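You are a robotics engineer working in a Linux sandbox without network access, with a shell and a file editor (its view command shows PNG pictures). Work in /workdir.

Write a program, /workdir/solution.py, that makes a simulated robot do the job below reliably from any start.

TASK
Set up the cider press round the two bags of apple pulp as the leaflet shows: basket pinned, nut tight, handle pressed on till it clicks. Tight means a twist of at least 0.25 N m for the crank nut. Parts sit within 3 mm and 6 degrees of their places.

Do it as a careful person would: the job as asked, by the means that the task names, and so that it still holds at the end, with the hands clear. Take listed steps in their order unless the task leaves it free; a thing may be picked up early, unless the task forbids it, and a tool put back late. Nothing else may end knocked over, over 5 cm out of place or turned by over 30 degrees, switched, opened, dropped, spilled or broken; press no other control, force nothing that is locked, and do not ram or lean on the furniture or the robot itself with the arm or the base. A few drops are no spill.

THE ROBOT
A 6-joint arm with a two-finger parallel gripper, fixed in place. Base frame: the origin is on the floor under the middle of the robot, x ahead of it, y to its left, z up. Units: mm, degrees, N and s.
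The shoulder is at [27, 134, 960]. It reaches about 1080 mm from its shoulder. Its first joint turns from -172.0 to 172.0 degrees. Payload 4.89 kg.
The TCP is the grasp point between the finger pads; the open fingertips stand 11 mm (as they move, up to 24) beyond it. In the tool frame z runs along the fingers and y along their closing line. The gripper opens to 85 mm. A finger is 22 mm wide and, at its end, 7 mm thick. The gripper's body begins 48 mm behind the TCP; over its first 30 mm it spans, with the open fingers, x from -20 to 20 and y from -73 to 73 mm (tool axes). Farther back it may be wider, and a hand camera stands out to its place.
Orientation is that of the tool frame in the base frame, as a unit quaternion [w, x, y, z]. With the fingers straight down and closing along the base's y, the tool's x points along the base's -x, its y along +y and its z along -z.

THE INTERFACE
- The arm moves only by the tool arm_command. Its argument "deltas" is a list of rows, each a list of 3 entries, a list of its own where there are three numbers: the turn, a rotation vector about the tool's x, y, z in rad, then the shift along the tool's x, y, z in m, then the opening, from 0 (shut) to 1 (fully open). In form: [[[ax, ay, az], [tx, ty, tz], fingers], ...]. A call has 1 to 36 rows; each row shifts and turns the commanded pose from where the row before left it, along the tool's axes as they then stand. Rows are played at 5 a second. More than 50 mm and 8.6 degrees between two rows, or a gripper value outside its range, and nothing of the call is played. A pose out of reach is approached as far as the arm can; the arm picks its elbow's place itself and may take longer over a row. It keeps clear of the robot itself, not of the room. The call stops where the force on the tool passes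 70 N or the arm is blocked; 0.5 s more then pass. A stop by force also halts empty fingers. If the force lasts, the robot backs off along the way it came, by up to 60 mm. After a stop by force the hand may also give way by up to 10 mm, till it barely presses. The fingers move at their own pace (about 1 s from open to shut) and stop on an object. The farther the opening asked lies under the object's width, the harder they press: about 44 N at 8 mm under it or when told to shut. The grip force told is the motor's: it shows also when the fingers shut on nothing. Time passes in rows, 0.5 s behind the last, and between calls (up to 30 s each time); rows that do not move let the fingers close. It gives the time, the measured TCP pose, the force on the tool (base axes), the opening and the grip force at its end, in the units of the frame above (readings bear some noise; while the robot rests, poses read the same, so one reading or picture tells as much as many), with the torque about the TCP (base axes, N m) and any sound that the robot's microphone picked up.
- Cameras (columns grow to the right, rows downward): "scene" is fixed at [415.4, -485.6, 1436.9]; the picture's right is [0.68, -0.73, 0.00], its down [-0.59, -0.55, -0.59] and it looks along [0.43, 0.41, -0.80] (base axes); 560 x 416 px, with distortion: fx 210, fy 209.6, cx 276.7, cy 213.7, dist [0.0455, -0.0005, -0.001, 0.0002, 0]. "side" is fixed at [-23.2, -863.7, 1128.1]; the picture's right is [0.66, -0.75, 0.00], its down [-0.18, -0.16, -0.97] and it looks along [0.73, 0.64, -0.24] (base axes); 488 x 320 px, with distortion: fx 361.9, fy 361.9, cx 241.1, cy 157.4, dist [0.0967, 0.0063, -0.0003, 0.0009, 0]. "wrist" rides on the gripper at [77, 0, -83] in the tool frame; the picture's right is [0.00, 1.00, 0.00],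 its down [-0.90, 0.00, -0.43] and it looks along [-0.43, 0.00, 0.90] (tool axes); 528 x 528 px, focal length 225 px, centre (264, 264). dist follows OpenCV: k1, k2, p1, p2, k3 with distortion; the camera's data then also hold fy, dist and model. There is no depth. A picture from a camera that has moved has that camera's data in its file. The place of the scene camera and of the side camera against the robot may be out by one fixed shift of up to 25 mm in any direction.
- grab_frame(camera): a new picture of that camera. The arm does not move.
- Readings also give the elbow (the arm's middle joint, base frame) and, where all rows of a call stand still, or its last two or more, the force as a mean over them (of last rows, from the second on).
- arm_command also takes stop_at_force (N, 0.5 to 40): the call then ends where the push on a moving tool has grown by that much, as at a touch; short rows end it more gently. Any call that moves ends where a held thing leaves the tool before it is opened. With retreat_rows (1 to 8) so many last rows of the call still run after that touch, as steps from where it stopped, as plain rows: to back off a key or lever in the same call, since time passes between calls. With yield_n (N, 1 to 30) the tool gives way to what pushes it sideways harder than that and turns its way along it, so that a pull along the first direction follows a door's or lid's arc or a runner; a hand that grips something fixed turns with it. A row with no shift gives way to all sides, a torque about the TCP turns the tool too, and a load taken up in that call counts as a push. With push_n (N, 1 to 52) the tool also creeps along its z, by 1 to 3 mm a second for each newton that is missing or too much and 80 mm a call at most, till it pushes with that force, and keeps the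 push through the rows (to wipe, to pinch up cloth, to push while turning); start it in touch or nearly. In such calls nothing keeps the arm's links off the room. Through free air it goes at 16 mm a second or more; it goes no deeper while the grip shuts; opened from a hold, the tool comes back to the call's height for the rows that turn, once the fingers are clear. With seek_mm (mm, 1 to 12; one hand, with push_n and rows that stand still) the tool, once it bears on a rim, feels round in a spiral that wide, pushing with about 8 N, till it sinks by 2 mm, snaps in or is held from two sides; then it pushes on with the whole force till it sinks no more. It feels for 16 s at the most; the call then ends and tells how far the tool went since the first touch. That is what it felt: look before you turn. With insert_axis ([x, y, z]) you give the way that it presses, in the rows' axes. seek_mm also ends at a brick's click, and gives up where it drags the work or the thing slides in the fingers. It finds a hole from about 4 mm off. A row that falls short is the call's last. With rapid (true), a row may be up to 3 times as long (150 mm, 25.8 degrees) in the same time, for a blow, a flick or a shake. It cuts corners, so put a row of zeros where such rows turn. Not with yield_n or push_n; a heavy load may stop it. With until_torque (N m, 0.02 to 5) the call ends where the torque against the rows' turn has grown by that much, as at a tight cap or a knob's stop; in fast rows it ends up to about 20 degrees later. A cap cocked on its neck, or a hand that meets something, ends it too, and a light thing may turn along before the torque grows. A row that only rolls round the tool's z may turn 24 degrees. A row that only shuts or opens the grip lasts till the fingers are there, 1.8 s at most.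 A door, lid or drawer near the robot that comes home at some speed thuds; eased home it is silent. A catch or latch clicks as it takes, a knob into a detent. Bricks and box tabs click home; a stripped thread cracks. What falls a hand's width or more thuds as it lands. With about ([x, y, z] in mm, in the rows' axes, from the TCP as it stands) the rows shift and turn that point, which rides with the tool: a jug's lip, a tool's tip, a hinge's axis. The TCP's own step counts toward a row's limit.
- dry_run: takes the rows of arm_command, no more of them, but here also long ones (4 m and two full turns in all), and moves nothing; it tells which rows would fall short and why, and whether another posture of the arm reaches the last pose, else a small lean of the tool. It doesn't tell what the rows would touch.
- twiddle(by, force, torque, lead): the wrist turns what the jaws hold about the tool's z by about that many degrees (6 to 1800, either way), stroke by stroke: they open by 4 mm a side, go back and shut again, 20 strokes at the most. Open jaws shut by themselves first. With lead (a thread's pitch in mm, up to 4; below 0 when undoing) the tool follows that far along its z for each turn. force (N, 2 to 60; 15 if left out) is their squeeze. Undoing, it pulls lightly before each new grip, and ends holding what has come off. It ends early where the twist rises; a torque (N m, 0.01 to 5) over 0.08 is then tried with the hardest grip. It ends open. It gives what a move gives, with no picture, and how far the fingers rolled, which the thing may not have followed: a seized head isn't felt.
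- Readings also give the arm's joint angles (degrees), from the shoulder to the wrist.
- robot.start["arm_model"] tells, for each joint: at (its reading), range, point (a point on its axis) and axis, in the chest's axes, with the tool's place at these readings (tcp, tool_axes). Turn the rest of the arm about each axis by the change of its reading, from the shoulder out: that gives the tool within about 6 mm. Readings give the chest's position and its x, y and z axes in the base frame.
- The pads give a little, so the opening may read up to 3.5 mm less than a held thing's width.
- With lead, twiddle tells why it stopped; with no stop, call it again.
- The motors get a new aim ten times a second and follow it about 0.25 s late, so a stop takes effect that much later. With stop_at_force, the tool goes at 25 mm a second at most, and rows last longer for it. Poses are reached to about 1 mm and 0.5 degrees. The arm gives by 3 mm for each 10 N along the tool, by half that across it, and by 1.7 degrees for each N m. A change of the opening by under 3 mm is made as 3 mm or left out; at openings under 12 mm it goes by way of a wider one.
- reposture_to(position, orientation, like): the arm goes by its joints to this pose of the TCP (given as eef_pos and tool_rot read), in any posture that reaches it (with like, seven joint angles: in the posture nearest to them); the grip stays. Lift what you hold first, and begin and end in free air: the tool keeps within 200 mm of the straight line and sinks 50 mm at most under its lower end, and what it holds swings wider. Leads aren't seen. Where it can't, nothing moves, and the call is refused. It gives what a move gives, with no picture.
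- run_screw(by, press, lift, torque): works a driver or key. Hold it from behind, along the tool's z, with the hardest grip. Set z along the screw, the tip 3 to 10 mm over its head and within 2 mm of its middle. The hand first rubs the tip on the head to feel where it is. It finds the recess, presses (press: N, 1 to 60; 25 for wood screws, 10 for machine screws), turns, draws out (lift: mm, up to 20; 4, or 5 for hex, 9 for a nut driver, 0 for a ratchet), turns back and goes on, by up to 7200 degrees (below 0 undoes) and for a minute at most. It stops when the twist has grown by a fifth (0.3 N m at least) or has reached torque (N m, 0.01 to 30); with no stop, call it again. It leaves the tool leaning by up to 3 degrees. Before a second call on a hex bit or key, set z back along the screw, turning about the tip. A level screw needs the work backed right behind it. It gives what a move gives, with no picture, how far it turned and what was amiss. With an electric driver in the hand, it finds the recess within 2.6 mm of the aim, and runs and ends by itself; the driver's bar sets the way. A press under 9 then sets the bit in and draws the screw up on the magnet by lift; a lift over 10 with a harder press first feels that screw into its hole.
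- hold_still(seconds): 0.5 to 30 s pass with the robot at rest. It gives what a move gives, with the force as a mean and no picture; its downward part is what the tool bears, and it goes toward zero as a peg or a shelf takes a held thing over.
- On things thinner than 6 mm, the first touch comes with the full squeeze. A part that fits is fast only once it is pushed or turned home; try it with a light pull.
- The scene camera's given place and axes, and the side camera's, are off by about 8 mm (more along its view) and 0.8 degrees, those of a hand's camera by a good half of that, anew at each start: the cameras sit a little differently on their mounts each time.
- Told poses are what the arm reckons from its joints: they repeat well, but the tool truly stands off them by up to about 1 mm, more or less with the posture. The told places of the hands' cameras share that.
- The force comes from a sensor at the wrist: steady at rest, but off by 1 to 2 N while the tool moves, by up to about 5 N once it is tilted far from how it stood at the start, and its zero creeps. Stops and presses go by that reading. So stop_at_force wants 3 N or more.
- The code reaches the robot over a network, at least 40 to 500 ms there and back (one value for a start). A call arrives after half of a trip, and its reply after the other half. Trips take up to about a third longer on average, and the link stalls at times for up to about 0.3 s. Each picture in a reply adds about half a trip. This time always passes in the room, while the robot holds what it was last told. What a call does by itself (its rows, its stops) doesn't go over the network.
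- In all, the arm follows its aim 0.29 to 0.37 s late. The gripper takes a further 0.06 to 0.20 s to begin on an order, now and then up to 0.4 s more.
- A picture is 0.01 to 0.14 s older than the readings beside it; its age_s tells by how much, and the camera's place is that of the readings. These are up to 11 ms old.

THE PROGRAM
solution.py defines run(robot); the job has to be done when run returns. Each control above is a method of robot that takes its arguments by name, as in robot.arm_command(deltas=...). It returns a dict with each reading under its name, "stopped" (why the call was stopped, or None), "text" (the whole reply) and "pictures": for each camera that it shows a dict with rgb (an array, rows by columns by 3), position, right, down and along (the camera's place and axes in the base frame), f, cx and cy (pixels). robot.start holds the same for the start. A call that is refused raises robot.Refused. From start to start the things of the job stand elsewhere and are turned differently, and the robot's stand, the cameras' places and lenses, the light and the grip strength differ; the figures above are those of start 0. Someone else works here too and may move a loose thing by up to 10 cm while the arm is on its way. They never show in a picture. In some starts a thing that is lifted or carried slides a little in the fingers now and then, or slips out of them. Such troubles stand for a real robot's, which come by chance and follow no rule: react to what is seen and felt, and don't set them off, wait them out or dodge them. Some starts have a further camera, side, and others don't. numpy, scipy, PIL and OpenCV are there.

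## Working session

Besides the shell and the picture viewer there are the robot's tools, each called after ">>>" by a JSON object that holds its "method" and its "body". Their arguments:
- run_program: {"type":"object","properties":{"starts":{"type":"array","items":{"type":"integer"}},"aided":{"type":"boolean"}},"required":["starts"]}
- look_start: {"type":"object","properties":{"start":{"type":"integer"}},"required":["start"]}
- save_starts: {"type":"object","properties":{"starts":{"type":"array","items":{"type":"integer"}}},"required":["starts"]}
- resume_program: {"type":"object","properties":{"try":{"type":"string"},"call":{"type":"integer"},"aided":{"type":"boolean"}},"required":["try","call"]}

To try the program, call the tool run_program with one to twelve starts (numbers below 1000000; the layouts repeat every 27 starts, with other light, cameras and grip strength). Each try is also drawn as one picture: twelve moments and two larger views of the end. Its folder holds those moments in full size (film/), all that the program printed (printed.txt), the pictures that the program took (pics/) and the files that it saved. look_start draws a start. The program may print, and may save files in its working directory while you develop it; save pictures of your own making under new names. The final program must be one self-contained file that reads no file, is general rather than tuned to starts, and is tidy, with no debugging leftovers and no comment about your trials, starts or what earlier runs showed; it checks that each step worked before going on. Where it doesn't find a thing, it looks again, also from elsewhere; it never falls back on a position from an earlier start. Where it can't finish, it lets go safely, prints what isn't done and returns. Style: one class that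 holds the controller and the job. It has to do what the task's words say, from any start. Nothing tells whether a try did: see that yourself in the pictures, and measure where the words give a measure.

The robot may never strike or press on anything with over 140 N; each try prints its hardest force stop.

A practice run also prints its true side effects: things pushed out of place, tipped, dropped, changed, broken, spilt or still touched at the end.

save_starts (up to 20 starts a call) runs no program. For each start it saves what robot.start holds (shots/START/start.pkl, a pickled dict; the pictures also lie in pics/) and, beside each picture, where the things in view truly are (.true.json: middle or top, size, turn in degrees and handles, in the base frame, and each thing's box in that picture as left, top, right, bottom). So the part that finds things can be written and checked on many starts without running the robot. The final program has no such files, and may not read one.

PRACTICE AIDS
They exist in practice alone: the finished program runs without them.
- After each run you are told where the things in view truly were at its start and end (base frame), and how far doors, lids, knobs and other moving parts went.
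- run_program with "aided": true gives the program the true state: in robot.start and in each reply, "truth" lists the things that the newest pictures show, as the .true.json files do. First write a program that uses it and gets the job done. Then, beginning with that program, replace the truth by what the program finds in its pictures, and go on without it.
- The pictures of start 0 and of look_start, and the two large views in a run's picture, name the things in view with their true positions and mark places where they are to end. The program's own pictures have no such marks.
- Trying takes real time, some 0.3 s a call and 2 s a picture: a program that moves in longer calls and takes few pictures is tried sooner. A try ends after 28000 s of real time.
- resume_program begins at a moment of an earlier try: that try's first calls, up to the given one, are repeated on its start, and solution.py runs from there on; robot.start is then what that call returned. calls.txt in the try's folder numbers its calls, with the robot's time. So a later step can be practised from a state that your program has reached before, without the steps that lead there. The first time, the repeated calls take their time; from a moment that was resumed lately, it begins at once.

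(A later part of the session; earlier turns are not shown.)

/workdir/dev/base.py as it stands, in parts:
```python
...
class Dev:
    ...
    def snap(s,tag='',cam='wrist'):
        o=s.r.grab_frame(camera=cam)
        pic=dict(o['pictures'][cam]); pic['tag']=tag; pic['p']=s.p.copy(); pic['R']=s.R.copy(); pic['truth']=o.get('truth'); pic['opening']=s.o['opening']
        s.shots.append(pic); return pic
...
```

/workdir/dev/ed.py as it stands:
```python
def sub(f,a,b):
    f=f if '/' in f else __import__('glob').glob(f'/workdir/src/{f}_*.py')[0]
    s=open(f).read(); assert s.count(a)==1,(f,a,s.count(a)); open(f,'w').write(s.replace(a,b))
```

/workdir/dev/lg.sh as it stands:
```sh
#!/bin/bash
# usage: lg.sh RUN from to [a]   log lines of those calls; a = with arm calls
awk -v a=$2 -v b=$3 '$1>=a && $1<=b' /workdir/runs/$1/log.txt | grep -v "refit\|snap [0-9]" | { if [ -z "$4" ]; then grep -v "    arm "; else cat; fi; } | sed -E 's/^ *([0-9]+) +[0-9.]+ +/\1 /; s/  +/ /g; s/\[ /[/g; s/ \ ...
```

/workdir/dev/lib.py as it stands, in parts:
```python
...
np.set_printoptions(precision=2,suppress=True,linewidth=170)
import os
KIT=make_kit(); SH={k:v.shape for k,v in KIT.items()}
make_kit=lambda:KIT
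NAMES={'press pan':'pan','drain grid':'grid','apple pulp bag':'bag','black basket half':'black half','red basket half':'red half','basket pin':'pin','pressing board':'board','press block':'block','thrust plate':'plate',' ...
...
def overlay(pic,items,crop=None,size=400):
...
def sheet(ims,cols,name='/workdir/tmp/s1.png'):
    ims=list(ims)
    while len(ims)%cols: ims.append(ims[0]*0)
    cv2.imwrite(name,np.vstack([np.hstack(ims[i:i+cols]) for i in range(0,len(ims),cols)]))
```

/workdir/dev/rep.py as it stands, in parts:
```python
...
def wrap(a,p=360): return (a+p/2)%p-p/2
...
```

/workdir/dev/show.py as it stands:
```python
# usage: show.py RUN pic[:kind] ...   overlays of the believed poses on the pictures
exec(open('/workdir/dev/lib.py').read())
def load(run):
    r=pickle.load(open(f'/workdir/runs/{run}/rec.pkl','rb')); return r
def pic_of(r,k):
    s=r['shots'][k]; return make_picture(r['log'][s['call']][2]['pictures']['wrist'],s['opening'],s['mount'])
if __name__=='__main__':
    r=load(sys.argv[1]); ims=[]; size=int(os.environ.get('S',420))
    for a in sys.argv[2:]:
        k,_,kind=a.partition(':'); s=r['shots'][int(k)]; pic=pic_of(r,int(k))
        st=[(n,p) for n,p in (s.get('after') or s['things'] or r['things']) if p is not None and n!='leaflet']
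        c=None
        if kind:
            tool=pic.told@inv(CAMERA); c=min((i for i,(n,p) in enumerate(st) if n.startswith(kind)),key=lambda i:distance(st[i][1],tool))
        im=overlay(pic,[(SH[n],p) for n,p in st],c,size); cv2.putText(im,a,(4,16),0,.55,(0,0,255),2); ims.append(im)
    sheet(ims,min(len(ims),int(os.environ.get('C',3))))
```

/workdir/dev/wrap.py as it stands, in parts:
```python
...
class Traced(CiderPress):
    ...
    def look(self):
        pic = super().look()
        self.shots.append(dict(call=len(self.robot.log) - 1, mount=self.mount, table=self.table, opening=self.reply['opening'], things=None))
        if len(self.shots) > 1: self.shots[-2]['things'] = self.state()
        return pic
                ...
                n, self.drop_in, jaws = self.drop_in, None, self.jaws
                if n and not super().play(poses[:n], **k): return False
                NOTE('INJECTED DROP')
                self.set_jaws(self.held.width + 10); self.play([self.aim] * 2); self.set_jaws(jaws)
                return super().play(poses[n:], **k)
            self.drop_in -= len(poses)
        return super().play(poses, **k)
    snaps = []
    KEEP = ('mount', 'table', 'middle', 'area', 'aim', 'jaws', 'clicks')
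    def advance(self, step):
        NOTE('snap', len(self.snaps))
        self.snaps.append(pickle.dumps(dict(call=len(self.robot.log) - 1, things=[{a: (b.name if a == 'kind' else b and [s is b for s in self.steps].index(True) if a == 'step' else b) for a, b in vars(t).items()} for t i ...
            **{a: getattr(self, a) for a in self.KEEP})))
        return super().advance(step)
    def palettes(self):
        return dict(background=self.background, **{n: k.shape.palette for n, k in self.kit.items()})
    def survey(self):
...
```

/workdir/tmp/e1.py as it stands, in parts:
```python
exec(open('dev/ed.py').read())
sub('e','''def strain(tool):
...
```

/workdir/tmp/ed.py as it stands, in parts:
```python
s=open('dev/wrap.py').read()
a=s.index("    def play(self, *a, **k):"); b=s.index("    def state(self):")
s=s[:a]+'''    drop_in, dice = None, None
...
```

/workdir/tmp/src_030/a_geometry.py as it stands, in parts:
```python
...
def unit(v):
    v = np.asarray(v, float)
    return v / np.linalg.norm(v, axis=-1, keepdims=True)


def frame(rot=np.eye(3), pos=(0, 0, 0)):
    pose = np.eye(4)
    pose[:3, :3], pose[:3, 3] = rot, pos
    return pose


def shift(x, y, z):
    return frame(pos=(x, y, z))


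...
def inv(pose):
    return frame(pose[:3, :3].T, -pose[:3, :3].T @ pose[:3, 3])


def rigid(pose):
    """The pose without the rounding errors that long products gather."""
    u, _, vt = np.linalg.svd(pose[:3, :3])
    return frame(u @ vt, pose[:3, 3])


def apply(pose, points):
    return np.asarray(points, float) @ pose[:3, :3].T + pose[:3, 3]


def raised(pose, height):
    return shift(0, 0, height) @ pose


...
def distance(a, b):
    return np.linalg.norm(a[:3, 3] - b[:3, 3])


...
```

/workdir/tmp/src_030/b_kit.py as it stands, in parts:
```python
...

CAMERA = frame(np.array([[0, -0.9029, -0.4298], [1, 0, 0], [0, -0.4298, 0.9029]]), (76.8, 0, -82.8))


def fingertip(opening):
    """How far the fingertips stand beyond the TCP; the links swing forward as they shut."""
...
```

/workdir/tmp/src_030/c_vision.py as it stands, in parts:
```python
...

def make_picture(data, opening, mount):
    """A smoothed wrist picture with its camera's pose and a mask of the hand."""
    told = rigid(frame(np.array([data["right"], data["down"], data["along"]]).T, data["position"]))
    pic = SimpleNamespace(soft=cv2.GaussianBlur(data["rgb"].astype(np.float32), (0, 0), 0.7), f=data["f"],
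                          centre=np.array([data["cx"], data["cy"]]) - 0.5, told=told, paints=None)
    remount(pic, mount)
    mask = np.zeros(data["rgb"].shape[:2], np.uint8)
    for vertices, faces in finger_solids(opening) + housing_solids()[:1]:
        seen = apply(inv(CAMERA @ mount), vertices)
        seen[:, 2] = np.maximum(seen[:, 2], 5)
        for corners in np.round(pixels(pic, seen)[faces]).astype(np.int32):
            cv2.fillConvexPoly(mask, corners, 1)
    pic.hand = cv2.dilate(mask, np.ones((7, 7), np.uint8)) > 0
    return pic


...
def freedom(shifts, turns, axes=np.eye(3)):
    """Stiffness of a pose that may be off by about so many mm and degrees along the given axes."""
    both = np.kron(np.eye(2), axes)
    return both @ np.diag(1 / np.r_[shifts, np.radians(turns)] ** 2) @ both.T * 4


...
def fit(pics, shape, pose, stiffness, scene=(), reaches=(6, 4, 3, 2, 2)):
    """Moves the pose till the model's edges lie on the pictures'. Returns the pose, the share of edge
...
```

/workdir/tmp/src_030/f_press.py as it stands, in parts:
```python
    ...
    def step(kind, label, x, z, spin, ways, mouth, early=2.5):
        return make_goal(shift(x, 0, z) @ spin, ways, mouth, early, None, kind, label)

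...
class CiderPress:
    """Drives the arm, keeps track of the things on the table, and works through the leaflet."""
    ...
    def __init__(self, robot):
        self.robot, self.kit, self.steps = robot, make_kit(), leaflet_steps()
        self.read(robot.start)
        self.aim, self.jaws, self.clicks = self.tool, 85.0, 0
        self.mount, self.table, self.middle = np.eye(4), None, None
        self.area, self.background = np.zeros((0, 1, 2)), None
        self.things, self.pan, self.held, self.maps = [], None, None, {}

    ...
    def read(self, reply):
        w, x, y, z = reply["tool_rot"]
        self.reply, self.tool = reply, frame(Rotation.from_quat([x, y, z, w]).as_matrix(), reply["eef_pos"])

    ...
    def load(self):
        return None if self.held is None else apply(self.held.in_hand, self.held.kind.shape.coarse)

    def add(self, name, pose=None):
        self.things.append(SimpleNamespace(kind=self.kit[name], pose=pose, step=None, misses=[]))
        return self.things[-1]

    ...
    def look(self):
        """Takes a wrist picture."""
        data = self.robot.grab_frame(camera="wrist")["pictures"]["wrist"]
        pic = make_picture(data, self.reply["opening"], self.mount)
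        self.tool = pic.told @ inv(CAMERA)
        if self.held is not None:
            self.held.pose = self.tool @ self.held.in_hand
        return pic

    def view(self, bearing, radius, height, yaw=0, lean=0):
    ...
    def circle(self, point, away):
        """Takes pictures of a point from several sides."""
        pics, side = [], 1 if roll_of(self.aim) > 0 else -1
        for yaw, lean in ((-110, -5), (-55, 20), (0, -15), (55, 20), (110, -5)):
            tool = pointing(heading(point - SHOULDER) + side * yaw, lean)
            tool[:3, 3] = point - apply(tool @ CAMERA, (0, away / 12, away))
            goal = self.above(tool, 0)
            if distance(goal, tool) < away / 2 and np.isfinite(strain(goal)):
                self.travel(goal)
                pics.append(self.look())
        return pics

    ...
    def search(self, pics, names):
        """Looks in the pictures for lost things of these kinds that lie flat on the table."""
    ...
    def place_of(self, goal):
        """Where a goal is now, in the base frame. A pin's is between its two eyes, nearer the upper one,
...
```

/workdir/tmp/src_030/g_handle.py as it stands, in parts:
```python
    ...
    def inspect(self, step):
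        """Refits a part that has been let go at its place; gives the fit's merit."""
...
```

```bash
cd /workdir && ls runs/033_start151/pics | tail -12; tail -12 runs/033_start151/calls.txt | tr '\n' ';'; cat > tmp/t4.py <<'E'
exec(open('/workdir/dev/lib.py').read())
def told(d): return rigid(frame(np.array([d['right'],d['down'],d['along']]).T,d['position']))
for f in sorted(glob.glob('/workdir/runs/02[45]*/rec.pkl'))[::2]+sorted(glob.glob('/workdir/runs/034*/rec.pkl')):
    r=pickle.load(open(f,'rb')); S=[]
    for n,k,o in r['log']:
        if n=='grab_frame': S.append(inv(T)@told(o['pictures']['wrist']))
        else:
            w,x,y,z=o['tool_rot']; T=frame(Rotation.from_quat([x,y,z,w]).as_matrix(),o['eef_pos'])
    S=np.array(S); d=lambda M:np.r_[M[:3,3]-CAMERA[:3,3],np.degrees(Rotation.from_matrix((inv(CAMERA)@rigid(M))[:3,:3]).as_rotvec())]
    print(f.split('/')[-2],d(np.median(S[:16],0)),d(np.median(S,0))[:3],'sd',S[:,:3,3].std(0),'mount',r['mount'][:3,3])
    del r
E
python3 tmp/t4.py; sed -n '/^def fit(/,/^def calibrate/p' src/c_vision.py
```

```text
128_wrist.json
128_wrist.png
131_wrist.json
131_wrist.png
134_wrist.json
134_wrist.png
141_wrist.json
141_wrist.png
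149_wrist.json
149_wrist.png
153_wrist.json
153_wrist.png
116 216.9 s arm_command;117 217.0 s grab_frame;118 221.4 s arm_command;119 224.2 s arm_command;120 228.0 s arm_command;121 229.9 s arm_command;122 231.6 s arm_command;123 233.3 s arm_command;124 233.4 s grab_frame;125 245.5 s arm_command;126 248.5 s arm_command;127 248.6 s grab_frame;024_start107 [ 0.02 -0.24 -0.13 -0.07  0.02  0.08] [ 0.   -0.14 -0.15] sd [0.27 0.21 0.2 ] mount [-3.38  0.81 -5.59]
024_start109 [ 0.3  -0.01 -0.2  -0.01  0.01  0.01] [ 0.28 -0.03 -0.09] sd [0.2  0.25 0.19] mount [ 7.2  -3.21 -0.45]
024_start111 [-0.09  0.08 -0.16 -0.06 -0.06  0.04] [-0.05  0.08 -0.14] sd [0.21 0.24 0.19] mount [-1.61  3.   -2.8 ]
024_start113 [ 0.01  0.21 -0.11 -0.03  0.02 -0.08] [ 0.03  0.23 -0.08] sd [0.3  0.24 0.18] mount [-3.44 -2.88  1.09]
025_start115 [ 0.19  0.2  -0.07  0.01  0.05 -0.02] [ 0.21  0.14 -0.09] sd [0.23 0.21 0.2 ] mount [-0.26 -4.23 -2.43]
025_start117 [-0.06  0.32 -0.01 -0.04 -0.09  0.11] [-0.05  0.26 -0.09] sd [0.3  0.25 0.19] mount [ 4.07  1.68 -7.41]
025_start119 [ 0.21  0.34 -0.1  -0.03 -0.03 -0.01] [ 0.24  0.16 -0.09] sd [0.26 0.26 0.19] mount [-2.46  2.82 -3.41]
034_start151 [-0.07 -0.03 -0.12 -0.04 -0.03  0.02] [-0.04  0.02 -0.12] sd [0.21 0.24 0.19] mount [ 3.   -0.36  0.74]
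034_start154 [-2.19 -0.32  5.07 -0.09  0.09 -0.06] [-2.18 -0.27  5.06] sd [0.21 0.2  0.17] mount [  1.15  -1.18 -16.61]
def fit(pics, shape, pose, stiffness, scene=(), reaches=(6, 4, 3, 2, 2)):
    """Moves the pose till the model's edges lie on the pictures'. Returns the pose, the share of edge
    points that then match, and how many were in view."""
    total = np.zeros(6)
    if shape.round:
        spin = np.r_[0, 0, 0, pose[:3, 2]]
        stiffness = stiffness + 1e8 * np.outer(spin, spin)
    for step, reach in enumerate(reaches):
        if step % 2 == 0:
            shown = [(pic, visible_edges(pic, shape, pose, scene)) for pic in pics]
        terms = [edge_equations(pic, shape, pose, index, reach)[:3] for pic, index in shown if len(index)]
        if not terms:
            return pose, 0.0, 0
        offset, weight, rows = (np.concatenate(t) for t in zip(*terms))
        motion = np.linalg.solve(stiffness + rows.T @ (rows * weight[:, None]),
                                 rows.T @ (weight * offset) - stiffness @ total)
        total += motion
        pose = moved(shape, pose, motion)
    return pose, float(np.mean(weight)), len(weight)


def refit(pics, shape, pose, firm, loose, scene, guesses=()):
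    """A fit close to the pose, or a wider one if that is clearly better."""
    close = fit(pics, shape, pose, firm, scene, (5, 3, 3, 2, 2))
    fits = [fit(pics, shape, guess, loose, scene, (12, 9, 6, 4, 3, 2, 2)) for guess in [pose, *guesses]]
    wide = max(((found, quality * min(1, count / (close[2] + 1)), count) for found, quality, count in fits),
               key=lambda f: f[1])
    NOTE("refit %.2f %.2f" % (close[1], wide[1]), close[2], wide[2], "%.1f %.1f" % (gap(shape, close[0], pose), gap(shape, wide[0], pose)))
    return wide if wide[1] > max(0.3, close[1] + 0.07) else close


def calibrate(pics, parts, mount, reaches):
```

```bash
cd /workdir && cat > tmp/e2.py <<'E'
exec(open('dev/ed.py').read())
sub('c','''def make_picture(data, opening, mount):
    """A smoothed wrist picture with its camera's pose and a mask of the hand."""
    told = rigid(frame(np.array([data["right"], data["down"], data["along"]]).T, data["position"]))
    pic = SimpleNamespace(soft=cv2.GaussianBlur(data["rgb"].astype(np.float32), (0, 0), 0.7), f=data["f"],
                          centre=np.array([data["cx"], data["cy"]]) - 0.5, told=told, paints=None)
''','''def told_pose(data):
    """The pose that a picture's data give for its camera."""
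    return rigid(frame(np.array([data["right"], data["down"], data["along"]]).T, data["position"]))


def make_picture(data, tool, opening, mount):
    """A smoothed wrist picture with its camera's pose (the told one, corrected by the mount) and a mask of the hand."""
    pic = SimpleNamespace(soft=cv2.GaussianBlur(data["rgb"].astype(np.float32), (0, 0), 0.7), f=data["f"],
                          centre=np.array([data["cx"], data["cy"]]) - 0.5, told=told_pose(data), paints=None)
''')
sub('c','seen = apply(inv(CAMERA @ mount), vertices)','seen = apply(inv(pic.pose) @ tool, vertices)')
sub('b','''CAMERA = frame(np.array([[0, -0.9029, -0.4298], [1, 0, 0], [0, -0.4298, 0.9029]]), (76.8, 0, -82.8))


''','')
sub('f','''        self.mount, self.table, self.middle = np.eye(4), None, None
''','''        self.camera, self.camera_readings, self.mount = None, [], np.eye(4)
        self.table, self.middle = None, None
''')
sub('f','''        """Takes a wrist picture."""
        data = self.robot.grab_frame(camera="wrist")["pictures"]["wrist"]
        pic = make_picture(data, self.reply["opening"], self.mount)
        self.tool = pic.told @ inv(CAMERA)
        if self.held is not None:
            self.held.pose = self.tool @ self.held.in_hand
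        return pic
''','''        """Takes a wrist picture. All pictures together tell where the camera sits on the hand, and so the
        newest tells where the tool has come to rest."""
        data = self.robot.grab_frame(camera="wrist")["pictures"]["wrist"]
        self.camera_readings.append(inv(self.tool) @ told_pose(data))
        self.camera = rigid(np.median(self.camera_readings, 0))
        self.tool = told_pose(data) @ inv(self.camera)
        if self.held is not None:
            self.held.pose = self.tool @ self.held.in_hand
        return make_picture(data, self.tool, self.reply["opening"], self.mount)
''')
sub('f','apply(tool @ CAMERA, (0, away / 12, away))','apply(tool @ self.camera, (0, away / 12, away))')
sub('dev/wrap.py',"KEEP = ('mount',","KEEP = ('camera', 'camera_readings', 'mount',")
sub('dev/wrap.py',"mount=self.mount, table=self.table, opening","mount=self.mount, tool=self.tool, table=self.table, opening")
sub('dev/lib.py',"import os\n","import os\nCAMERA = frame(np.array([[0, -0.9029, -0.4298], [1, 0, 0], [0, -0.4298, 0.9029]]), (76.8, 0, -82.8))\n")
sub('dev/show.py',"s=r['shots'][k]; return make_picture(r['log'][s['call']][2]['pictures']['wrist'],s['opening'],s['mount'])","s=r['shots'][k]; d=r['log'][s['call']][2]['pictures']['wrist']; return make_picture(d,s.get('tool',told_pose(d)@inv(CAMERA)),s['opening'],s['mount'])")
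E
python3 tmp/e2.py; sed -n '/^# ---.* the hand/,+6p' src/b_kit.py; cat > tmp/t5.py <<'E'
__name__='x'; exec(open('/workdir/dev/show.py').read())
import json
from PIL import Image
r=load('034_start151'); snap=pickle.loads(r['snaps'][3]); 
c=CiderPress(SimpleNamespace(start=r['log'][0][2]))
for a in ('mount','table','middle'): setattr(c,a,snap[a])
for x in snap['things']:
    t=c.add(x['kind'],x['pose'])
    if x['step'] is not None: t.step=c.steps[x['step']]; t.step.thing=t
c.pan=c.things[0]; step=c.steps[2]; ims=[]
for n in (141,149):
    d=json.load(open(f'runs/033_start151/pics/{n}_wrist.json')); d['rgb']=np.array(Image.open(f'runs/033_start151/pics/{n}_wrist.png').convert('RGB'))
    pic=make_picture(d,told_pose(d)@inv(CAMERA),85,c.mount); c.look=lambda:pic
    NOTE=lambda *a:print('  ',*a)
    step.thing.pose=c.place_of(step)@shift(0,14 if n==141 else 0,0); c.inspect(step)
    ims.append(overlay(pic,[(t.kind.shape,t.pose) for t in [step.thing,c.steps[1].thing,c.steps[0].thing,c.pan]],0,450))
sheet(ims,2)
E
python3 tmp/t5.py; sed -n '/^def freedom/,/^def /p;/^def edge_equations/,/^def fit/p' src/c_vision.py
```

```text
# ---------------------------------------------------------------- the hand

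def fingertip(opening):
    """How far the fingertips stand beyond the TCP; the links swing forward as they shut."""
    return np.sqrt(57.15 ** 2 - (opening / 2 - 5.4) ** 2) - 32.4


   pan 0.70 581 [-0.07  0.38  0.07] 0.00
   refit 0.64 0.63 158 158 1.2 1.2
   misfit front bag 0.64 0.60 158 [-0.81 13.68  0.05] 0.5652669745902585
   pan 0.58 411 [-0.04 -0.26  0.01] 0.00
   refit 0.54 0.57 164 164 2.8 3.1
   misfit front bag 0.54 0.48 164 [ 0.08 -2.08  0.36] 0.5839432873903547
def edge_equations(pic, shape, pose, index, reach):
    """Weighted edge offsets, and their derivatives by a motion of the part (about its middle, in base
    axes) and by a motion of the camera."""
    local = pic.view @ pose
    seen = apply(local, shape.points[index])
    normal, offset, weight = match_edges(pic, seen, shape.tangents[index] @ local[:3, :3].T, reach)
    pull = np.c_[normal, -np.sum(normal * seen[:, :2], 1) / seen[:, 2]] * pic.f / seen[:, 2:]
    in_base = pull @ pic.pose[:3, :3].T
    lever = (shape.points[index] - shape.middle) @ pose[:3, :3].T
    return (offset, weight / (1 + (offset / (reach / 4)) ** 2),
            np.c_[in_base, np.cross(lever, in_base)], -np.c_[pull, np.cross(seen, pull)])


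def moved(shape, pose, motion):
    middle = apply(pose, shape.middle)
    return rigid(shift(*middle) @ twist(motion) @ shift(*-middle) @ pose)


def freedom(shifts, turns, axes=np.eye(3)):
def freedom(shifts, turns, axes=np.eye(3)):
    """Stiffness of a pose that may be off by about so many mm and degrees along the given axes."""
    """Stiffness of a pose that may be off by about so many mm and degrees along the given axes."""
    both = np.kron(np.eye(2), axes)
    both = np.kron(np.eye(2), axes)
    return both @ np.diag(1 / np.r_[shifts, np.radians(turns)] ** 2) @ both.T * 4
    return both @ np.diag(1 / np.r_[shifts, np.radians(turns)] ** 2) @ both.T * 4




ON_TABLE = freedom((30, 30, 0.1), (0.05, 0.05, 30))
ON_TABLE = freedom((30, 30, 0.1), (0.05, 0.05, 30))
ANYHOW = freedom((15, 15, 15), (25, 25, 25))
ANYHOW = freedom((15, 15, 15), (25, 25, 25))




def fit(pics, shape, pose, stiffness, scene=(), reaches=(6, 4, 3, 2, 2)):
def fit(pics, shape, pose, stiffness, scene=(), reaches=(6, 4, 3, 2, 2)):
```

View /workdir/tmp/s1.png

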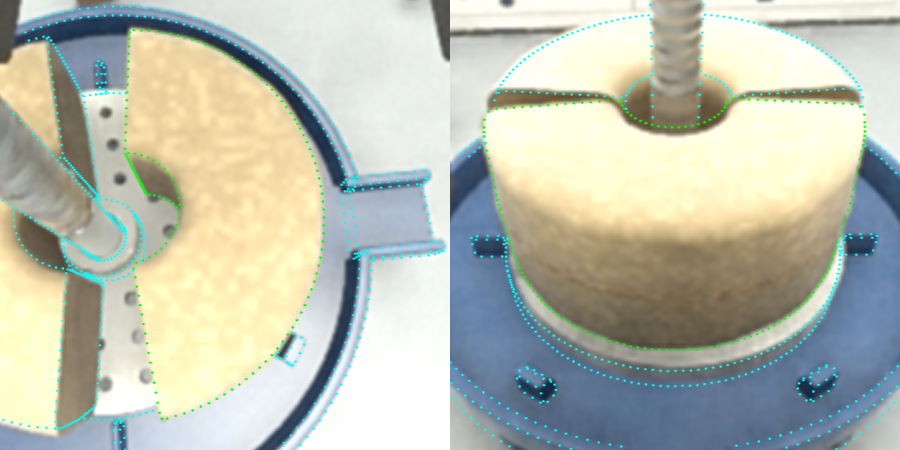

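```bash
cd /workdir && dev/lg.sh 034_start151 540 783 | grep -v "confirm [^h]\| pan 0\." | cut -c1-110 | awk 'NR<=34 || /=====|pressed|misfit|lowered|landing/' | head -84
```

```text
541 stroke 180 z 154.0 153.8
549 crank 0.63 291 [0.1 -0.1 154.6] -107.63294099467508 -108.1852223433392
549 ===== crank handle cost 2.3 lean 35 w 22.4 [-16. 0. 37.9] False
553 confirm handle 0.92 0.80 94 0.4 #151
557 at grasp 0.82 94 [0.1 -0.2 0.] 0.0 tool off [-0. -0.1 -0.3] #152
558 width 22.4 22.9
560 in hand 0.75 (0.82; 0) 65 [-0.1 -0. -0.1] [0. -0. -0.] #153
560 landing [0. 0. 0.] 0
561 SLIPPED handle [-153.5 -38.7 24.6]
563 relocate ['handle']
567 found [(0, array([-211.2, -43. , 10.8]), array([-1. , -0. , 0.1]))] #155
567 ===== crank handle cost 2.2 lean 35 w 22.4 [-16. -0. 37.9] False
569 confirm handle 0.82 0.68 94 0.5 #156
573 at grasp 0.75 94 [0.2 0.2 0.] 0.3 tool off [-0.1 0.2 -0.3] #157
574 width 22.4 22.9
576 in hand 0.68 (0.75; 0) 65 [-0.1 -0.3 -0.1] [0. -0. -0.] #158
576 landing [0. 0. 0.] 0
578 in hand 0.48 (0.68; 0) 60 [-0.1 0.1 -0.1] [-0. -0. 0.] #159
578 mate 0.54 294 [-0.8 -0.2] 0.0
580 lowered [0 0] [-0.3 0.5 15.7]
582 in hand 0.40 (0.48; 0) 61 [1.2 0.1 0.8] [0. 0. -0.] #160
582 mate 0.49 293 [-0.2 -0.1] 0.2
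584 lowered [0 0] [-0.6 0.1 13.7]
586 in hand 0.24 (0.40; 0) 61 [0.3 0. 0.2] [-0. -0. 0.] #161
586 mate 0.52 293 [-0.3 0.2] 0.3
588 lowered [1.3 0.] [-0.4 -0.4 13.8]
590 in hand 0.32 (0.40; 0) 61 [-0.3 0.1 -0.2] [-0. -0. 0.] #162
590 mate 0.52 293 [0.3 -0.1] 0.0
592 lowered [-1.3 0.] [0.8 0.2 15.9]
594 in hand 0.33 (0.32; 0) 61 [-0.1 0.1 -0.1] [-0. 0. 0.] #163
594 mate 0.51 293 [0. -0.1] 0.0
596 lowered [0. 1.3] [-0.5 -0.4 6.8]
598 in hand 0.34 (0.33; 0) 61 [0.4 0.1 0.3] [-0. 0. 0.] #164
598 mate 0.50 271 [-0.3 0.1] 0.1
601 lowered [-0. -1.3] [0.6 0.8 8.9]
606 lowered [1.7 1.7] [0.1 -0.9 7.]
611 lowered [-1.7 -1.7] [-0.8 1.5 9.5]
616 lowered [-1.7 1.7] [-0.4 -1. 9.3]
620 lowered [1.7 -1.7] [0.2 0.9 7.7]
622 landing [0. 0. 0.] 0
627 lowered [0 0] [0.4 -0.4 1.1]
642 ===== crank handle cost 2.3 lean 35 w 22.4 [-16. -0. 37.9] False
651 landing [0. 0. 0.] 0
655 lowered [0 0] [0.2 -0.6 17.6]
659 lowered [0 0] [0.1 0.7 8.9]
663 lowered [1.3 0.] [-0. -0.4 9.5]
667 lowered [-1.3 0.] [0.8 0.1 9.1]
671 lowered [0. 1.3] [-0.7 -0.2 9.]
675 lowered [-0. -1.3] [0.3 -0.1 9.9]
680 lowered [1.7 1.7] [0.2 0.4 9.8]
685 lowered [-1.7 -1.7] [0.1 -0.5 12.5]
690 lowered [-1.7 1.7] [-0.4 0.7 11.3]
695 lowered [1.7 -1.7] [0.9 -0.3 13.8]
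697 landing [0. 0. 0.] 0
701 lowered [0 0] [0.2 0.5 1.6]
715 ===== crank handle cost 3.2 lean 35 w 22.4 [-16. 0. 37.9] False
721 ===== crank handle cost 3.2 lean 35 w 22.4 [-16. 0. 37.9] False
730 landing [0. 0. 0.] 0
734 lowered [0 0] [-0. 1. 13.6]
738 lowered [0 0] [-0.4 -0.6 14.6]
742 lowered [1.3 0.] [-0.4 -0.2 13.5]
746 lowered [-1.3 0.] [0.5 0.1 14.5]
750 lowered [0. 1.3] [-0.2 -0.1 6.2]
752 landing [0. 0. 0.] 0
756 lowered [-0. -1.3] [-0.3 0.4 12.1]
760 lowered [1.7 1.7] [0.1 -0.7 2.2]
765 misfit crank handle 0.59 0.45 97 [-1.6 1.5 1.9] 0.10502147690808045
768 pressed [0.5 -0.6 0.3]
```

```bash
cd /workdir && dev/lg.sh 034_start151 577 601 a | grep " arm " | cut -c1-110; dev/lg.sh 034_start151 752 770 a | grep " arm \|hand\|mate" | cut -c1-120; S=400 python3 dev/show.py 034_start151 159:handle 160:handle 164:handle; grep -c . /dev/null; for r in runs/02[45]*/ runs/021*/ runs/020*/; do echo -n "$(basename $r | cut -d_ -f2 | sed s/start//):"; awk '/===== crank handle/{on=1} on&&/lowered/{n++} END{printf "%d ",n}' $r/log.txt; done
```

```text
577 arm 22 720.0 -140.0 973.9 F 3.4 2.5 0.1 T -0.35 o 21.8 20.6 q7 -5.3 
579 arm 2 718.8 -140.6 973.6 F 3.7 2.2 0.1 T -0.34 o 21.8 21.2 q7 -5.4 
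580 arm 9 {'stop_at_force': 5} 719.6 -140.2 961.6 F 3.3 1.9 0.1 T -0.28 o 21.8 21.0 q7 -5.4 row 6: the force o
581 arm 2 719.0 -140.6 965.9 F 3.6 1.8 -0.1 T -0.3 o 21.8 20.9 q7 -5.4 
583 arm 2 718.9 -140.5 965.7 F 3.4 1.8 -0.2 T -0.28 o 21.8 20.7 q7 -4.7 
584 arm 7 {'stop_at_force': 5} 719.1 -140.7 961.2 F 3.4 1.5 -0.1 T -0.26 o 21.8 20.6 q7 -4.7 row 4: the force 
585 arm 2 719.3 -140.7 964.8 F 3.3 1.4 0.0 T -0.24 o 21.8 20.7 q7 -4.7 
587 arm 2 720.2 -141.0 964.8 F 3.0 1.5 0.3 T -0.24 o 21.8 21.1 q7 -4.9 
588 arm 7 {'stop_at_force': 5} 720.1 -140.9 961.3 F 3.3 1.8 0.4 T -0.28 o 21.8 20.7 q7 -4.9 row 4: the force o
589 arm 2 720.4 -140.9 965.4 F 3.6 2.0 -0.4 T -0.32 o 21.8 20.5 q7 -4.9 
591 arm 2 718.3 -141.1 965.1 F 3.6 1.9 0.2 T -0.3 o 21.8 20.8 q7 -5.0 
592 arm 7 {'stop_at_force': 5} 718.8 -140.3 961.7 F 3.3 1.8 -0.1 T -0.28 o 21.8 21.2 q7 -4.9 row 4: the force 
593 arm 2 718.9 -140.4 965.6 F 3.2 1.5 0.0 T -0.24 o 21.8 21.1 q7 -4.9 
595 arm 2 719.1 -139.5 965.3 F 3.3 1.6 0.1 T -0.27 o 21.8 20.9 q7 -4.6 
596 arm 7 {'stop_at_force': 5} 718.9 -139.7 952.8 F 3.2 1.8 2.7 T -0.28 o 21.8 21.1 q7 -4.6 row 6: the force o
597 arm 2 718.9 -139.6 955.7 F 3.3 1.8 0.2 T -0.27 o 21.8 21.2 q7 -4.6 
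599 arm 2 719.8 -140.6 956.0 F 4.8 5.5 0.4 T -0.22 o 21.8 21.0 q7 -4.9 
600 arm 2 719.9 -140.8 956.0 F 3.2 7.5 -0.9 T -0.18 o 21.8 21.0 q7 -5.0 
601 arm 5 {'stop_at_force': 5} 719.9 -141.1 955.5 F 4.4 4.6 -1.0 T -0.28 o 21.8 21.1 q7 -5.2 row 3: the force 
752 in hand 0.43 (0.31; 0) 61 [2.4 0.1 1.6] [-0. -0. 0.] #205
753 arm 2 719.3 -140.9 976.5 F 3.3 1.4 -0.3 T -0.23 o 21.8 22.8 q7 -5.5 
754 in hand 0.64 (0.43; 0) 61 [0.1 0. 0.1] [-0. 0. 0.] #206
754 mate 0.56 293 [0.1 0.] 0.4
755 arm 2 719.4 -141.7 976.3 F 3.6 1.4 -0.4 T -0.24 o 21.8 22.9 q7 -6.0 
756 arm 9 {'stop_at_force': 5} 719.5 -141.8 961.7 F 3.0 1.1 0.4 T -0.16 o 21.8 22.5 q7 -6.0 row 6: the force on the tool
757 arm 2 719.3 -142.1 966.0 F 3.5 1.1 -0.1 T -0.22 o 21.8 22.7 q7 -6.0 
758 in hand 0.64 (0.64; 0) 61 [0.3 0. 0.2] [-0. 0. 0.] #207
758 mate 0.48 286 [-0.1 -0.1] 0.2
759 arm 2 721.8 -139.7 965.9 F 3.1 0.8 0.2 T -0.15 o 21.8 22.6 q7 -5.3 
760 arm 6 {'stop_at_force': 5} 721.4 -139.9 952.0 F 2.8 0.8 5.0 T -0.21 o 22.6 22.6 q7 -5.4 
761 arm 1 721.3 -139.9 952.2 F 3.4 1.0 0.8 T -0.19 o 28.1 0.1 q7 -5.4 
762 arm 5 721.4 -139.7 969.7 F 3.5 1.4 -0.1 T -0.23 o 28.1 0.1 q7 -5.4 
763 arm 3 721.4 -139.6 994.8 F 3.2 0.9 -0.3 T -0.18 o 28.1 0.0 q7 -5.4 
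764 arm 1 721.4 -139.6 994.8 F 3.3 1.1 -0.4 T -0.21 o 85.1 0.1 q7 -5.4 
765 misfit crank handle 0.59 0.45 97 [-1.6 1.5 1.9] 0.10502147690808045
766 arm 9 735.5 -145.4 996.0 F -0.2 0.1 0.3 T 0.04 o 0.0 19.3 q7 -8.1 
767 arm 13 {'stop_at_force': 4} 735.7 -145.6 971.7 F 0.2 0.0 1.7 T 0.04 o 0.0 19.3 q7 -8.1 row 12: the force on the tool
768 arm 13 {'stop_at_force': 20} 735.6 -146.3 970.5 F 0.4 0.7 1.9 T 0.02 o 0.0 17.1 q7 -8.3 row 10: the force on the too
769 arm 4 734.9 -145.2 1015.4 F 0.2 0.3 0.3 T 0.04 o 0.0 19.2 q7 -8.5 
770 arm 1 734.9 -145.0 1015.4 F 0.3 0.3 0.1 T 0.04 o 85.1 0.0 q7 -8.5 
0
107:1 108:1 109:2 110:3 111:1 112:3 113:4 114:1 115:1 116:1 117:2 118:2 119:2 120:1 68:3 76:3 81:0 82:0 83:2 84:2 85:13 78:1 80:1 87:2 89:1 91:3 93:1 94:1 
```

View /workdir/tmp/s1.png

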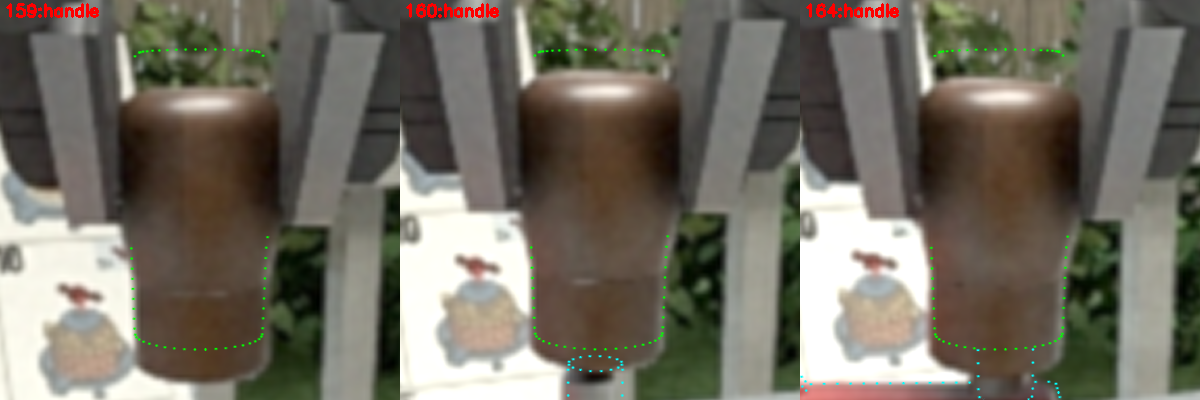

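```bash
cd /workdir
cat > dev/t_slim.py <<'E'
# collects the in-hand pictures of slim parts: tmp/slim.pkl
__name__='x'; exec(open('/workdir/dev/show.py').read())
import re
out=[]
for f in sorted(glob.glob('/workdir/runs/02[0145]*/rec.pkl')+glob.glob('/workdir/runs/01[89]*/rec.pkl')+glob.glob('/workdir/runs/034*/rec.pkl')):
    run=f.split('/')[-2]; r=load(run); label=None; k=None; hold=0
    for line in open(f'/workdir/runs/{run}/log.txt'):
        w=line.split()
        if len(w)<3: continue
        if w[2]=='pic': k=int(w[3])
        if w[2]=='width': hold+=1; width=float(w[3])
        if w[2]=='in' and w[3]=='hand' and k<len(r['shots']):
            s=r['shots'][k]; d=r['log'][s['call']][2]['pictures']['wrist']; tool=s.get('tool',told_pose(d)@inv(CAMERA))
            st=[(n,p) for n,p in (s.get('after') or s['things'] or r['things']) if p is not None]
            j=min(range(len(st)),key=lambda i:np.linalg.norm(apply(st[i][1],SH[st[i][0]].middle)-apply(tool,(0,0,22))))
            if st[j][0] in('pin','handle','block'):
                out.append(dict(run=run,k=k,hold=hold,width=width,d={**d,'rgb':cv2.imencode('.png',d['rgb'])[1]},tool=tool,opening=s['opening'],mount=s['mount'],st=st,j=j,q=float(w[4]),qb=float(w[5].strip('(;'))))
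    del r
pickle.dump(out,open('/workdir/tmp/slim.pkl','wb')); print(len(out))
E
python3 dev/t_slim.py; ls -la tmp/slim.pkl
cat > tmp/t6.py <<'E'
__name__='x'; exec(open('/workdir/dev/show.py').read())
def NOTE(*a): pass
D=pickle.load(open('/workdir/tmp/slim.pkl','rb')); res=[]
for i,e in enumerate(D):
    if i%2!=int(sys.argv[1]): continue
    d={**e['d'],'rgb':cv2.imdecode(e['d']['rgb'],1)}; pic=make_picture(d,e['tool'],e['opening'],e['mount'])
    n,before=e['st'][e['j']]; shape=SH[n]; scene=[(SH[a],p) for m,(a,p) in enumerate(e['st']) if m!=e['j']]
    sight=np.r_[unit(apply(before,shape.middle)-pic.pose[:3,3]),0,0,0]
    firm=freedom((1.5,0.4,1.5),(0.3,0.3,0.3),e['tool'][:3,:3])+180*np.outer(sight,sight)
    q0=fit([pic],shape,before,firm,scene,(5,3,3,2,2))
    fits=[fit([pic],shape,raised(before,-s),firm,scene,(5,3,3,2,2)) for s in (-3,3,6,9)]
    b=max(fits,key=lambda f:f[1]*min(1,f[2]/(q0[2]+1)))
    res.append((i,q0,b))
pickle.dump(res,open(f'/workdir/tmp/slim_{sys.argv[1]}.pkl','wb'))
E
python3 tmp/t6.py 0 & python3 tmp/t6.py 1; wait
cat > tmp/t7.py <<'E'
__name__='x'; exec(open('/workdir/dev/show.py').read())
D=pickle.load(open('/workdir/tmp/slim.pkl','rb')); R=sorted(sum([pickle.load(open(f'/workdir/tmp/slim_{k}.pkl','rb')) for k in (0,1)],[]),key=lambda r:r[0])
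n=0
for i,a,b in R:
    e=D[i]; qb=b[1]*min(1,b[2]/(a[2]+1))
    if qb>a[1]+0.05 and distance(a[0],b[0])>1.2:
        n+=1
        if e['run']!='034_start151' or n%4==0: print(i,e['run'],e['k'],e['st'][e['j']][0],'prev %.2f'%e['qb'],'%.2f->%.2f'%(a[1],qb),a[2],b[2],(b[0]-a[0])[:3,3].round(1))
print(n,len(R))
E
python3 tmp/t7.py
```

```text
735
-rw-r--r-- 1 agent agent 284582273 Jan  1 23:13 tmp/slim.pkl
8 018_start42 57 pin prev 0.46 0.57->0.66 70 72 [-1.  -0.3 -8.9]
9 018_start42 68 pin prev 0.63 0.43->0.62 68 69 [ 0.1  0.  -9. ]
41 018_start46 93 pin prev 0.61 0.46->0.52 83 85 [ 1.4  0.4 -1.9]
58 018_start47 58 pin prev 0.64 0.50->0.58 64 64 [ 0.3 -1.  -2.5]
74 018_start48 53 pin prev 0.42 0.36->0.59 65 67 [ 0.2 -0.2 -8.9]
75 018_start48 54 pin prev 0.32 0.44->0.55 66 65 [ 0.1 -0.   3.2]
102 018_start50 89 pin prev 0.48 0.41->0.56 69 71 [-0.2  0.1 -9. ]
121 018_start54 49 pin prev 0.64 0.58->0.67 64 66 [-0.6  0.2 -2.8]
123 018_start54 54 pin prev 0.63 0.46->0.55 82 83 [-1.2  0.2  2.3]
124 018_start54 55 pin prev 0.47 0.48->0.56 82 83 [ 1.2  0.7 -2.2]
135 018_start56 52 pin prev 0.56 0.54->0.69 68 67 [-0.5  0.4 -2.8]
165 018_start57 77 pin prev 0.44 0.48->0.65 69 69 [-0.3  0.9 -5.8]
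172 018_start57 118 handle prev 0.65 0.62->0.71 32 39 [ 0.  -0.6 -9.1]
174 018_start58 49 pin prev 0.66 0.54->0.61 35 35 [ 0.8 -0.8 -2.4]
176 018_start58 51 pin prev 0.60 0.56->0.66 35 38 [ 0.6  1.  -8.8]
182 018_start58 72 pin prev 0.52 0.49->0.66 67 69 [-0.9 -1.5 -8.6]
191 018_start58 90 pin prev 0.56 0.55->0.73 64 66 [-0.8 -1.  -5.6]
211 018_start58 157 handle prev 0.52 0.50->0.56 52 50 [ 0.8 -0.5  2.7]
224 018_start59 76 pin prev 0.43 0.44->0.57 79 81 [ 1.  -0.1 -5.9]
235 018_start61 48 pin prev 0.63 0.55->0.62 68 70 [-0.6  0.1 -2.8]
246 018_start61 82 block prev 0.78 0.65->0.78 62 64 [-0.1  0.4 -9.1]
253 019_start52 62 pin prev 0.54 0.51->0.60 69 71 [-0.2  0.4 -2.9]
256 019_start52 68 pin prev 0.47 0.58->0.65 85 86 [ 1.3  0.  -2. ]
257 019_start52 71 pin prev 0.69 0.60->0.71 64 66 [-0.8 -0.1 -2.6]
265 019_start52 139 handle prev 0.44 0.42->0.53 36 35 [-0.1 -0.4 -3.1]
266 019_start62 55 pin prev 0.67 0.42->0.49 65 68 [-1.6  0.2 -8.6]
270 019_start62 79 block prev 0.89 0.78->0.84 59 64 [ 1.2  0.5 -1.5]
279 019_start63 116 block prev 0.73 0.43->0.57 85 89 [ 0.1 -0.3 -8.9]
280 019_start63 117 block prev 0.43 0.43->0.53 85 89 [ 0.1 -0.3 -8.9]
282 019_start63 123 block prev 0.80 0.47->0.62 87 91 [ 0.3  0.  -8.9]
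284 019_start63 139 handle prev 0.53 0.44->0.68 37 35 [ 0.3 -0.6  2.8]
286 019_start65 54 pin prev 0.66 0.53->0.61 20 20 [-0.4 -0.3 -2.9]
302 019_start71 81 block prev 0.72 0.43->0.57 87 92 [ 0.   0.2 -9. ]
310 019_start72 74 pin prev 0.90 0.39->0.68 20 22 [ 0.6 -1.3 -5.7]
311 019_start72 78 pin prev 0.38 0.45->0.55 83 85 [ 0.3  0.8 -5.9]
317 019_start72 114 block prev 0.57 0.52->0.59 87 89 [ 0.1 -0.2 -3. ]
319 019_start72 137 handle prev 0.42 0.46->0.67 34 32 [ 0.8 -0.4  2.8]
320 020_start78 52 pin prev 0.58 0.43->0.55 66 66 [-0.5 -1.5 -5.5]
328 020_start78 84 block prev 0.68 0.44->0.55 87 91 [ 0.4 -0.1 -8.8]
329 020_start78 85 block prev 0.43 0.45->0.58 87 91 [ 0.4 -0.  -8.9]
331 020_start78 106 handle prev 0.48 0.41->0.65 36 34 [-0.6 -0.6  2.8]
332 020_start80 53 pin prev 0.59 0.48->0.62 65 65 [-1.   0.8 -5.6]
342 020_start80 101 handle prev 0.47 0.41->0.60 36 35 [ 0.  -1.   2.8]
343 020_start87 52 pin prev 0.59 0.44->0.67 67 68 [-0.8 -0.  -5.8]
349 020_start87 78 block prev 0.55 0.46->0.51 85 87 [ 0.3  0.1 -2.9]
353 020_start87 95 block prev 0.65 0.56->0.64 61 64 [ 0.4  0.3 -9. ]
359 020_start89 57 pin prev 0.63 0.30->0.37 69 72 [-1.9  0.2 -8.4]
363 020_start89 81 block prev 0.84 0.60->0.65 76 75 [ 1.3 -0.7 -1.2]
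365 020_start89 87 block prev 0.78 0.59->0.70 75 75 [ 1.3  0.4 -1.4]
368 020_start89 104 handle prev 0.47 0.45->0.56 33 41 [ 0.1 -0.5 -9.1]
369 020_start91 52 pin prev 0.57 0.53->0.67 68 68 [-0.5 -0.3 -5.9]
370 020_start91 62 pin prev 0.45 0.35->0.42 66 67 [-0.4 -1.9 -8.5]
372 020_start91 67 pin prev 0.44 0.34->0.57 67 70 [-0.9  0.6 -5.8]
375 020_start91 87 block prev 0.66 0.42->0.52 85 89 [ 0.1 -0.2 -8.9]
388 020_start93 61 pin prev 0.52 0.39->0.44 81 83 [-0.1  1.5 -1.8]
397 020_start93 112 handle prev 0.50 0.47->0.62 35 35 [ 0.4 -0.9  2.8]
398 020_start94 56 pin prev 0.66 0.56->0.70 63 63 [ 0.1 -1.  -2.5]
404 020_start94 82 block prev 0.70 0.64->0.71 85 89 [ 0.2 -0.1 -9. ]
406 020_start94 88 block prev 0.67 0.54->0.80 53 53 [-0.9  0.1  0.9]
411 020_start94 109 handle prev 0.35 0.61->0.78 48 48 [ 0.4 -0.3  2.9]
426 021_start68 143 handle prev 0.57 0.47->0.77 22 22 [ 0.1 -0.3  3. ]
427 021_start68 144 handle prev 0.49 0.47->0.65 22 22 [ 0.1 -0.5  3. ]
428 021_start68 145 handle prev 0.49 0.49->0.61 22 22 [ 0.1 -0.5  3. ]
429 021_start76 53 pin prev 0.62 0.67->0.76 65 66 [ 0.5 -0.3 -2.8]
435 021_start76 68 pin prev 0.92 0.48->0.72 20 22 [-0.2  1.1 -5.7]
442 021_start76 121 handle prev 0.46 0.43->0.58 47 46 [ 0.1 -0.7  2.8]
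445 021_start83 55 pin prev 0.52 0.32->0.63 68 68 [-1.4  0.3 -8.7]
447 021_start83 60 pin prev 0.63 0.36->0.45 84 85 [ 0.7 -1.  -2.3]
449 021_start83 64 pin prev 0.64 0.59->0.71 62 64 [-1.8 -0.2 -5.1]
462 021_start84 57 pin prev 0.66 0.45->0.67 67 70 [ 0.2  0.1 -6. ]
466 021_start84 78 block prev 0.63 0.59->0.66 87 87 [ 0.1  0.3 -3. ]
471 021_start84 89 block prev 0.59 0.56->0.66 85 89 [ 0.1  0.1 -6. ]
484 021_start85 96 block prev 0.72 0.46->0.59 87 91 [ 0.1  0.  -9. ]
485 021_start85 97 block prev 0.43 0.47->0.63 87 87 [ 0.1  0.1 -3. ]
490 021_start85 138 handle prev 0.48 0.47->0.59 51 51 [-0.7 -1.   1.2]
493 021_start85 143 handle prev 0.77 0.29->0.64 59 68 [ 0.2 -0.2 -9.1]
494 021_start85 144 handle prev 0.33 0.33->0.73 60 67 [ 0.2 -0.2 -8.6]
495 021_start85 145 handle prev 0.34 0.27->0.70 59 67 [ 0.2 -0.1 -8.8]
496 021_start85 146 handle prev 0.34 0.31->0.49 59 67 [ 0.4 -0.3 -8.2]
497 021_start85 147 handle prev 0.33 0.30->0.42 58 67 [ 0.3 -0.2 -8. ]
498 021_start85 148 handle prev 0.33 0.33->0.42 59 68 [ 0.3 -0.2 -8.5]
499 021_start85 149 handle prev 0.35 0.26->0.50 59 69 [ 0.3 -0.2 -8.8]
500 021_start85 150 handle prev 0.35 0.19->0.49 60 67 [ 0.3 -0.2 -8.5]
504 021_start85 164 handle prev 0.37 0.40->0.62 35 34 [ 0.3 -0.3  2.9]
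514 024_start107 104 handle prev 0.56 0.36->0.46 37 50 [-0.1 -0.4 -4.9]
515 024_start107 105 handle prev 0.35 0.48->0.63 37 37 [ 0.2 -0.8  2.8]
518 024_start108 58 pin prev 0.52 0.35->0.42 85 85 [ 1.2  0.  -2.3]
520 024_start108 62 pin prev 0.30 0.54->0.69 63 64 [-1.5 -1.  -5.1]
529 024_start109 51 pin prev 0.62 0.43->0.55 64 67 [-1.4 -0.5 -5.4]
531 024_start109 56 pin prev 0.50 0.45->0.59 69 70 [ 0.  -0.2 -6. ]
544 024_start110 57 pin prev 0.52 0.34->0.39 87 88 [ 0.8 -1.1 -2.2]
546 024_start110 61 pin prev 0.58 0.36->0.45 68 69 [-1.9 -0.2 -5.3]
557 024_start111 56 pin prev 0.69 0.51->0.58 64 64 [-0.4 -0.9 -2.5]
559 024_start111 61 pin prev 0.63 0.42->0.54 67 69 [-0.4  0.5 -8.9]
569 024_start111 108 handle prev 0.40 0.37->0.49 37 35 [-0.  -0.8  2.8]
576 024_start112 66 pin prev 0.63 0.41->0.52 67 70 [-1.9 -1.  -8.4]
582 024_start112 93 block prev 0.65 0.48->0.58 87 89 [-0.2  0.1 -6. ]
592 024_start113 85 block prev 0.73 0.68->0.79 86 90 [ 0.4 -0.4 -8.8]
594 024_start113 91 block prev 0.75 0.71->0.77 87 91 [ 0.5 -0.3 -8.8]
602 025_start114 60 pin prev 0.78 0.49->0.65 20 22 [-0.9 -0.6 -5.7]
606 025_start114 84 block prev 0.76 0.52->0.63 87 89 [-0.1 -0.  -3. ]
613 025_start115 56 pin prev 0.63 0.44->0.52 67 69 [-0.8  0.1 -8.9]
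618 025_start115 80 block prev 0.72 0.51->0.64 85 91 [ 0.1 -0.3 -8.9]
619 025_start115 81 block prev 0.48 0.52->0.67 85 91 [ 0.  -0.1 -9. ]
621 025_start115 87 block prev 0.66 0.36->0.59 65 67 [-0.1  0.3 -3.5]
622 025_start115 88 block prev 0.35 0.39->0.52 64 67 [-0.2  0.2 -3.6]
636 025_start117 54 pin prev 0.58 0.39->0.47 68 70 [-0.1 -0.3 -9. ]
639 025_start117 60 pin prev 0.53 0.32->0.41 62 62 [ 0.8 -0.5 -2.5]
641 025_start117 64 pin prev 0.81 0.38->0.70 20 20 [-0.3  1.3 -5.6]
645 025_start117 89 block prev 0.69 0.36->0.46 87 89 [ 0.2 -0.1 -2.9]
647 025_start117 105 handle prev 0.67 0.50->0.62 37 36 [ 0.6 -0.6  2.8]
649 025_start118 54 pin prev 0.52 0.51->0.66 64 65 [-0.7 -1.5 -5.2]
652 025_start118 60 pin prev 0.74 0.40->0.49 20 22 [ 0.1 -0.  -3. ]
653 025_start118 83 block prev 0.80 0.69->0.81 70 70 [ 0.7 -1.2 -1.6]
654 025_start118 84 block prev 0.69 0.59->0.67 69 71 [ 1.1 -0.9 -1.6]
659 025_start118 95 block prev 0.50 0.42->0.47 87 88 [ 0.2 -0.2 -2.9]
669 025_start119 77 block prev 0.69 0.41->0.50 87 85 [ 0. -0.  3.]
677 025_start120 53 pin prev 0.88 0.63->0.76 20 22 [-0.  -0.7 -2.8]
680 025_start120 61 pin prev 0.56 0.57->0.68 67 68 [-1.  -0.5 -5.7]
685 025_start120 87 block prev 0.65 0.66->0.75 73 76 [ 1.4 -0.  -1.4]
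687 025_start120 108 handle prev 0.48 0.47->0.69 36 35 [ 0.5 -0.7  2.8]
704 034_start151 160 handle prev 0.48 0.41->0.64 61 63 [ 0.  -0.  -2.6]
708 034_start151 164 handle prev 0.33 0.34->0.58 61 67 [-0.   0.  -6.3]
713 034_start151 169 handle prev 0.34 0.10->0.22 58 61 [-0.   0.6 -9. ]
717 034_start151 180 handle prev 0.41 0.31->0.62 33 35 [ 0.1 -0.1 -6. ]
721 034_start151 184 handle prev 0.43 0.39->0.61 33 35 [-0.2  0.8 -8.8]
727 034_start151 200 handle prev 0.80 0.47->0.70 61 61 [ 0.  -0.1 -2.6]
731 034_start151 204 handle prev 0.31 0.24->0.55 62 61 [ 0.   0.  -2.8]
148 735
```

```bash
cd /workdir && cat > tmp/t8.py <<'E'
# lateral force while hovering before each further attempt with the handle
import re,glob,numpy as np
for f in sorted(glob.glob('/workdir/runs/0[123]*/log.txt')):
    on=False; free=None; last=None; out=[]; prev=None
    for line in open(f):
        if '=====' in line: on='crank handle' in line; free=None; out+=['|'] if on and out else []
        if not on: continue
        m=re.search(r' arm (\d+) (\{.*?\})? *(\S+) (\S+) (\S+) F (\S+) (\S+) (\S+)',line)
        if m:
            F=np.array([float(m.group(k)) for k in (6,7,8)])
            if m.group(2): hover=last
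            else: last=F
        m=re.search(r'lowered \[(.*?)\] \[(.*?)\]',line)
        if m:
            free=hover if free is None else free
            out.append('%.1fN:%.0f'%(np.linalg.norm((hover-free)[:2]),float(m.group(2).split()[2])))
    if len(out)>2: print(f.split('/')[-2],' '.join(out))
E
python3 tmp/t8.py; rm tmp/slim*.pkl
```

```text
Traceback (most recent call last):
  File "/workdir/tmp/t8.py", line 10, in <module>
    F=np.array([float(m.group(k)) for k in (6,7,8)])
                ~~~~~^^^^^^^^^^^^
ValueError: could not convert string to float: '[0.2,'
```

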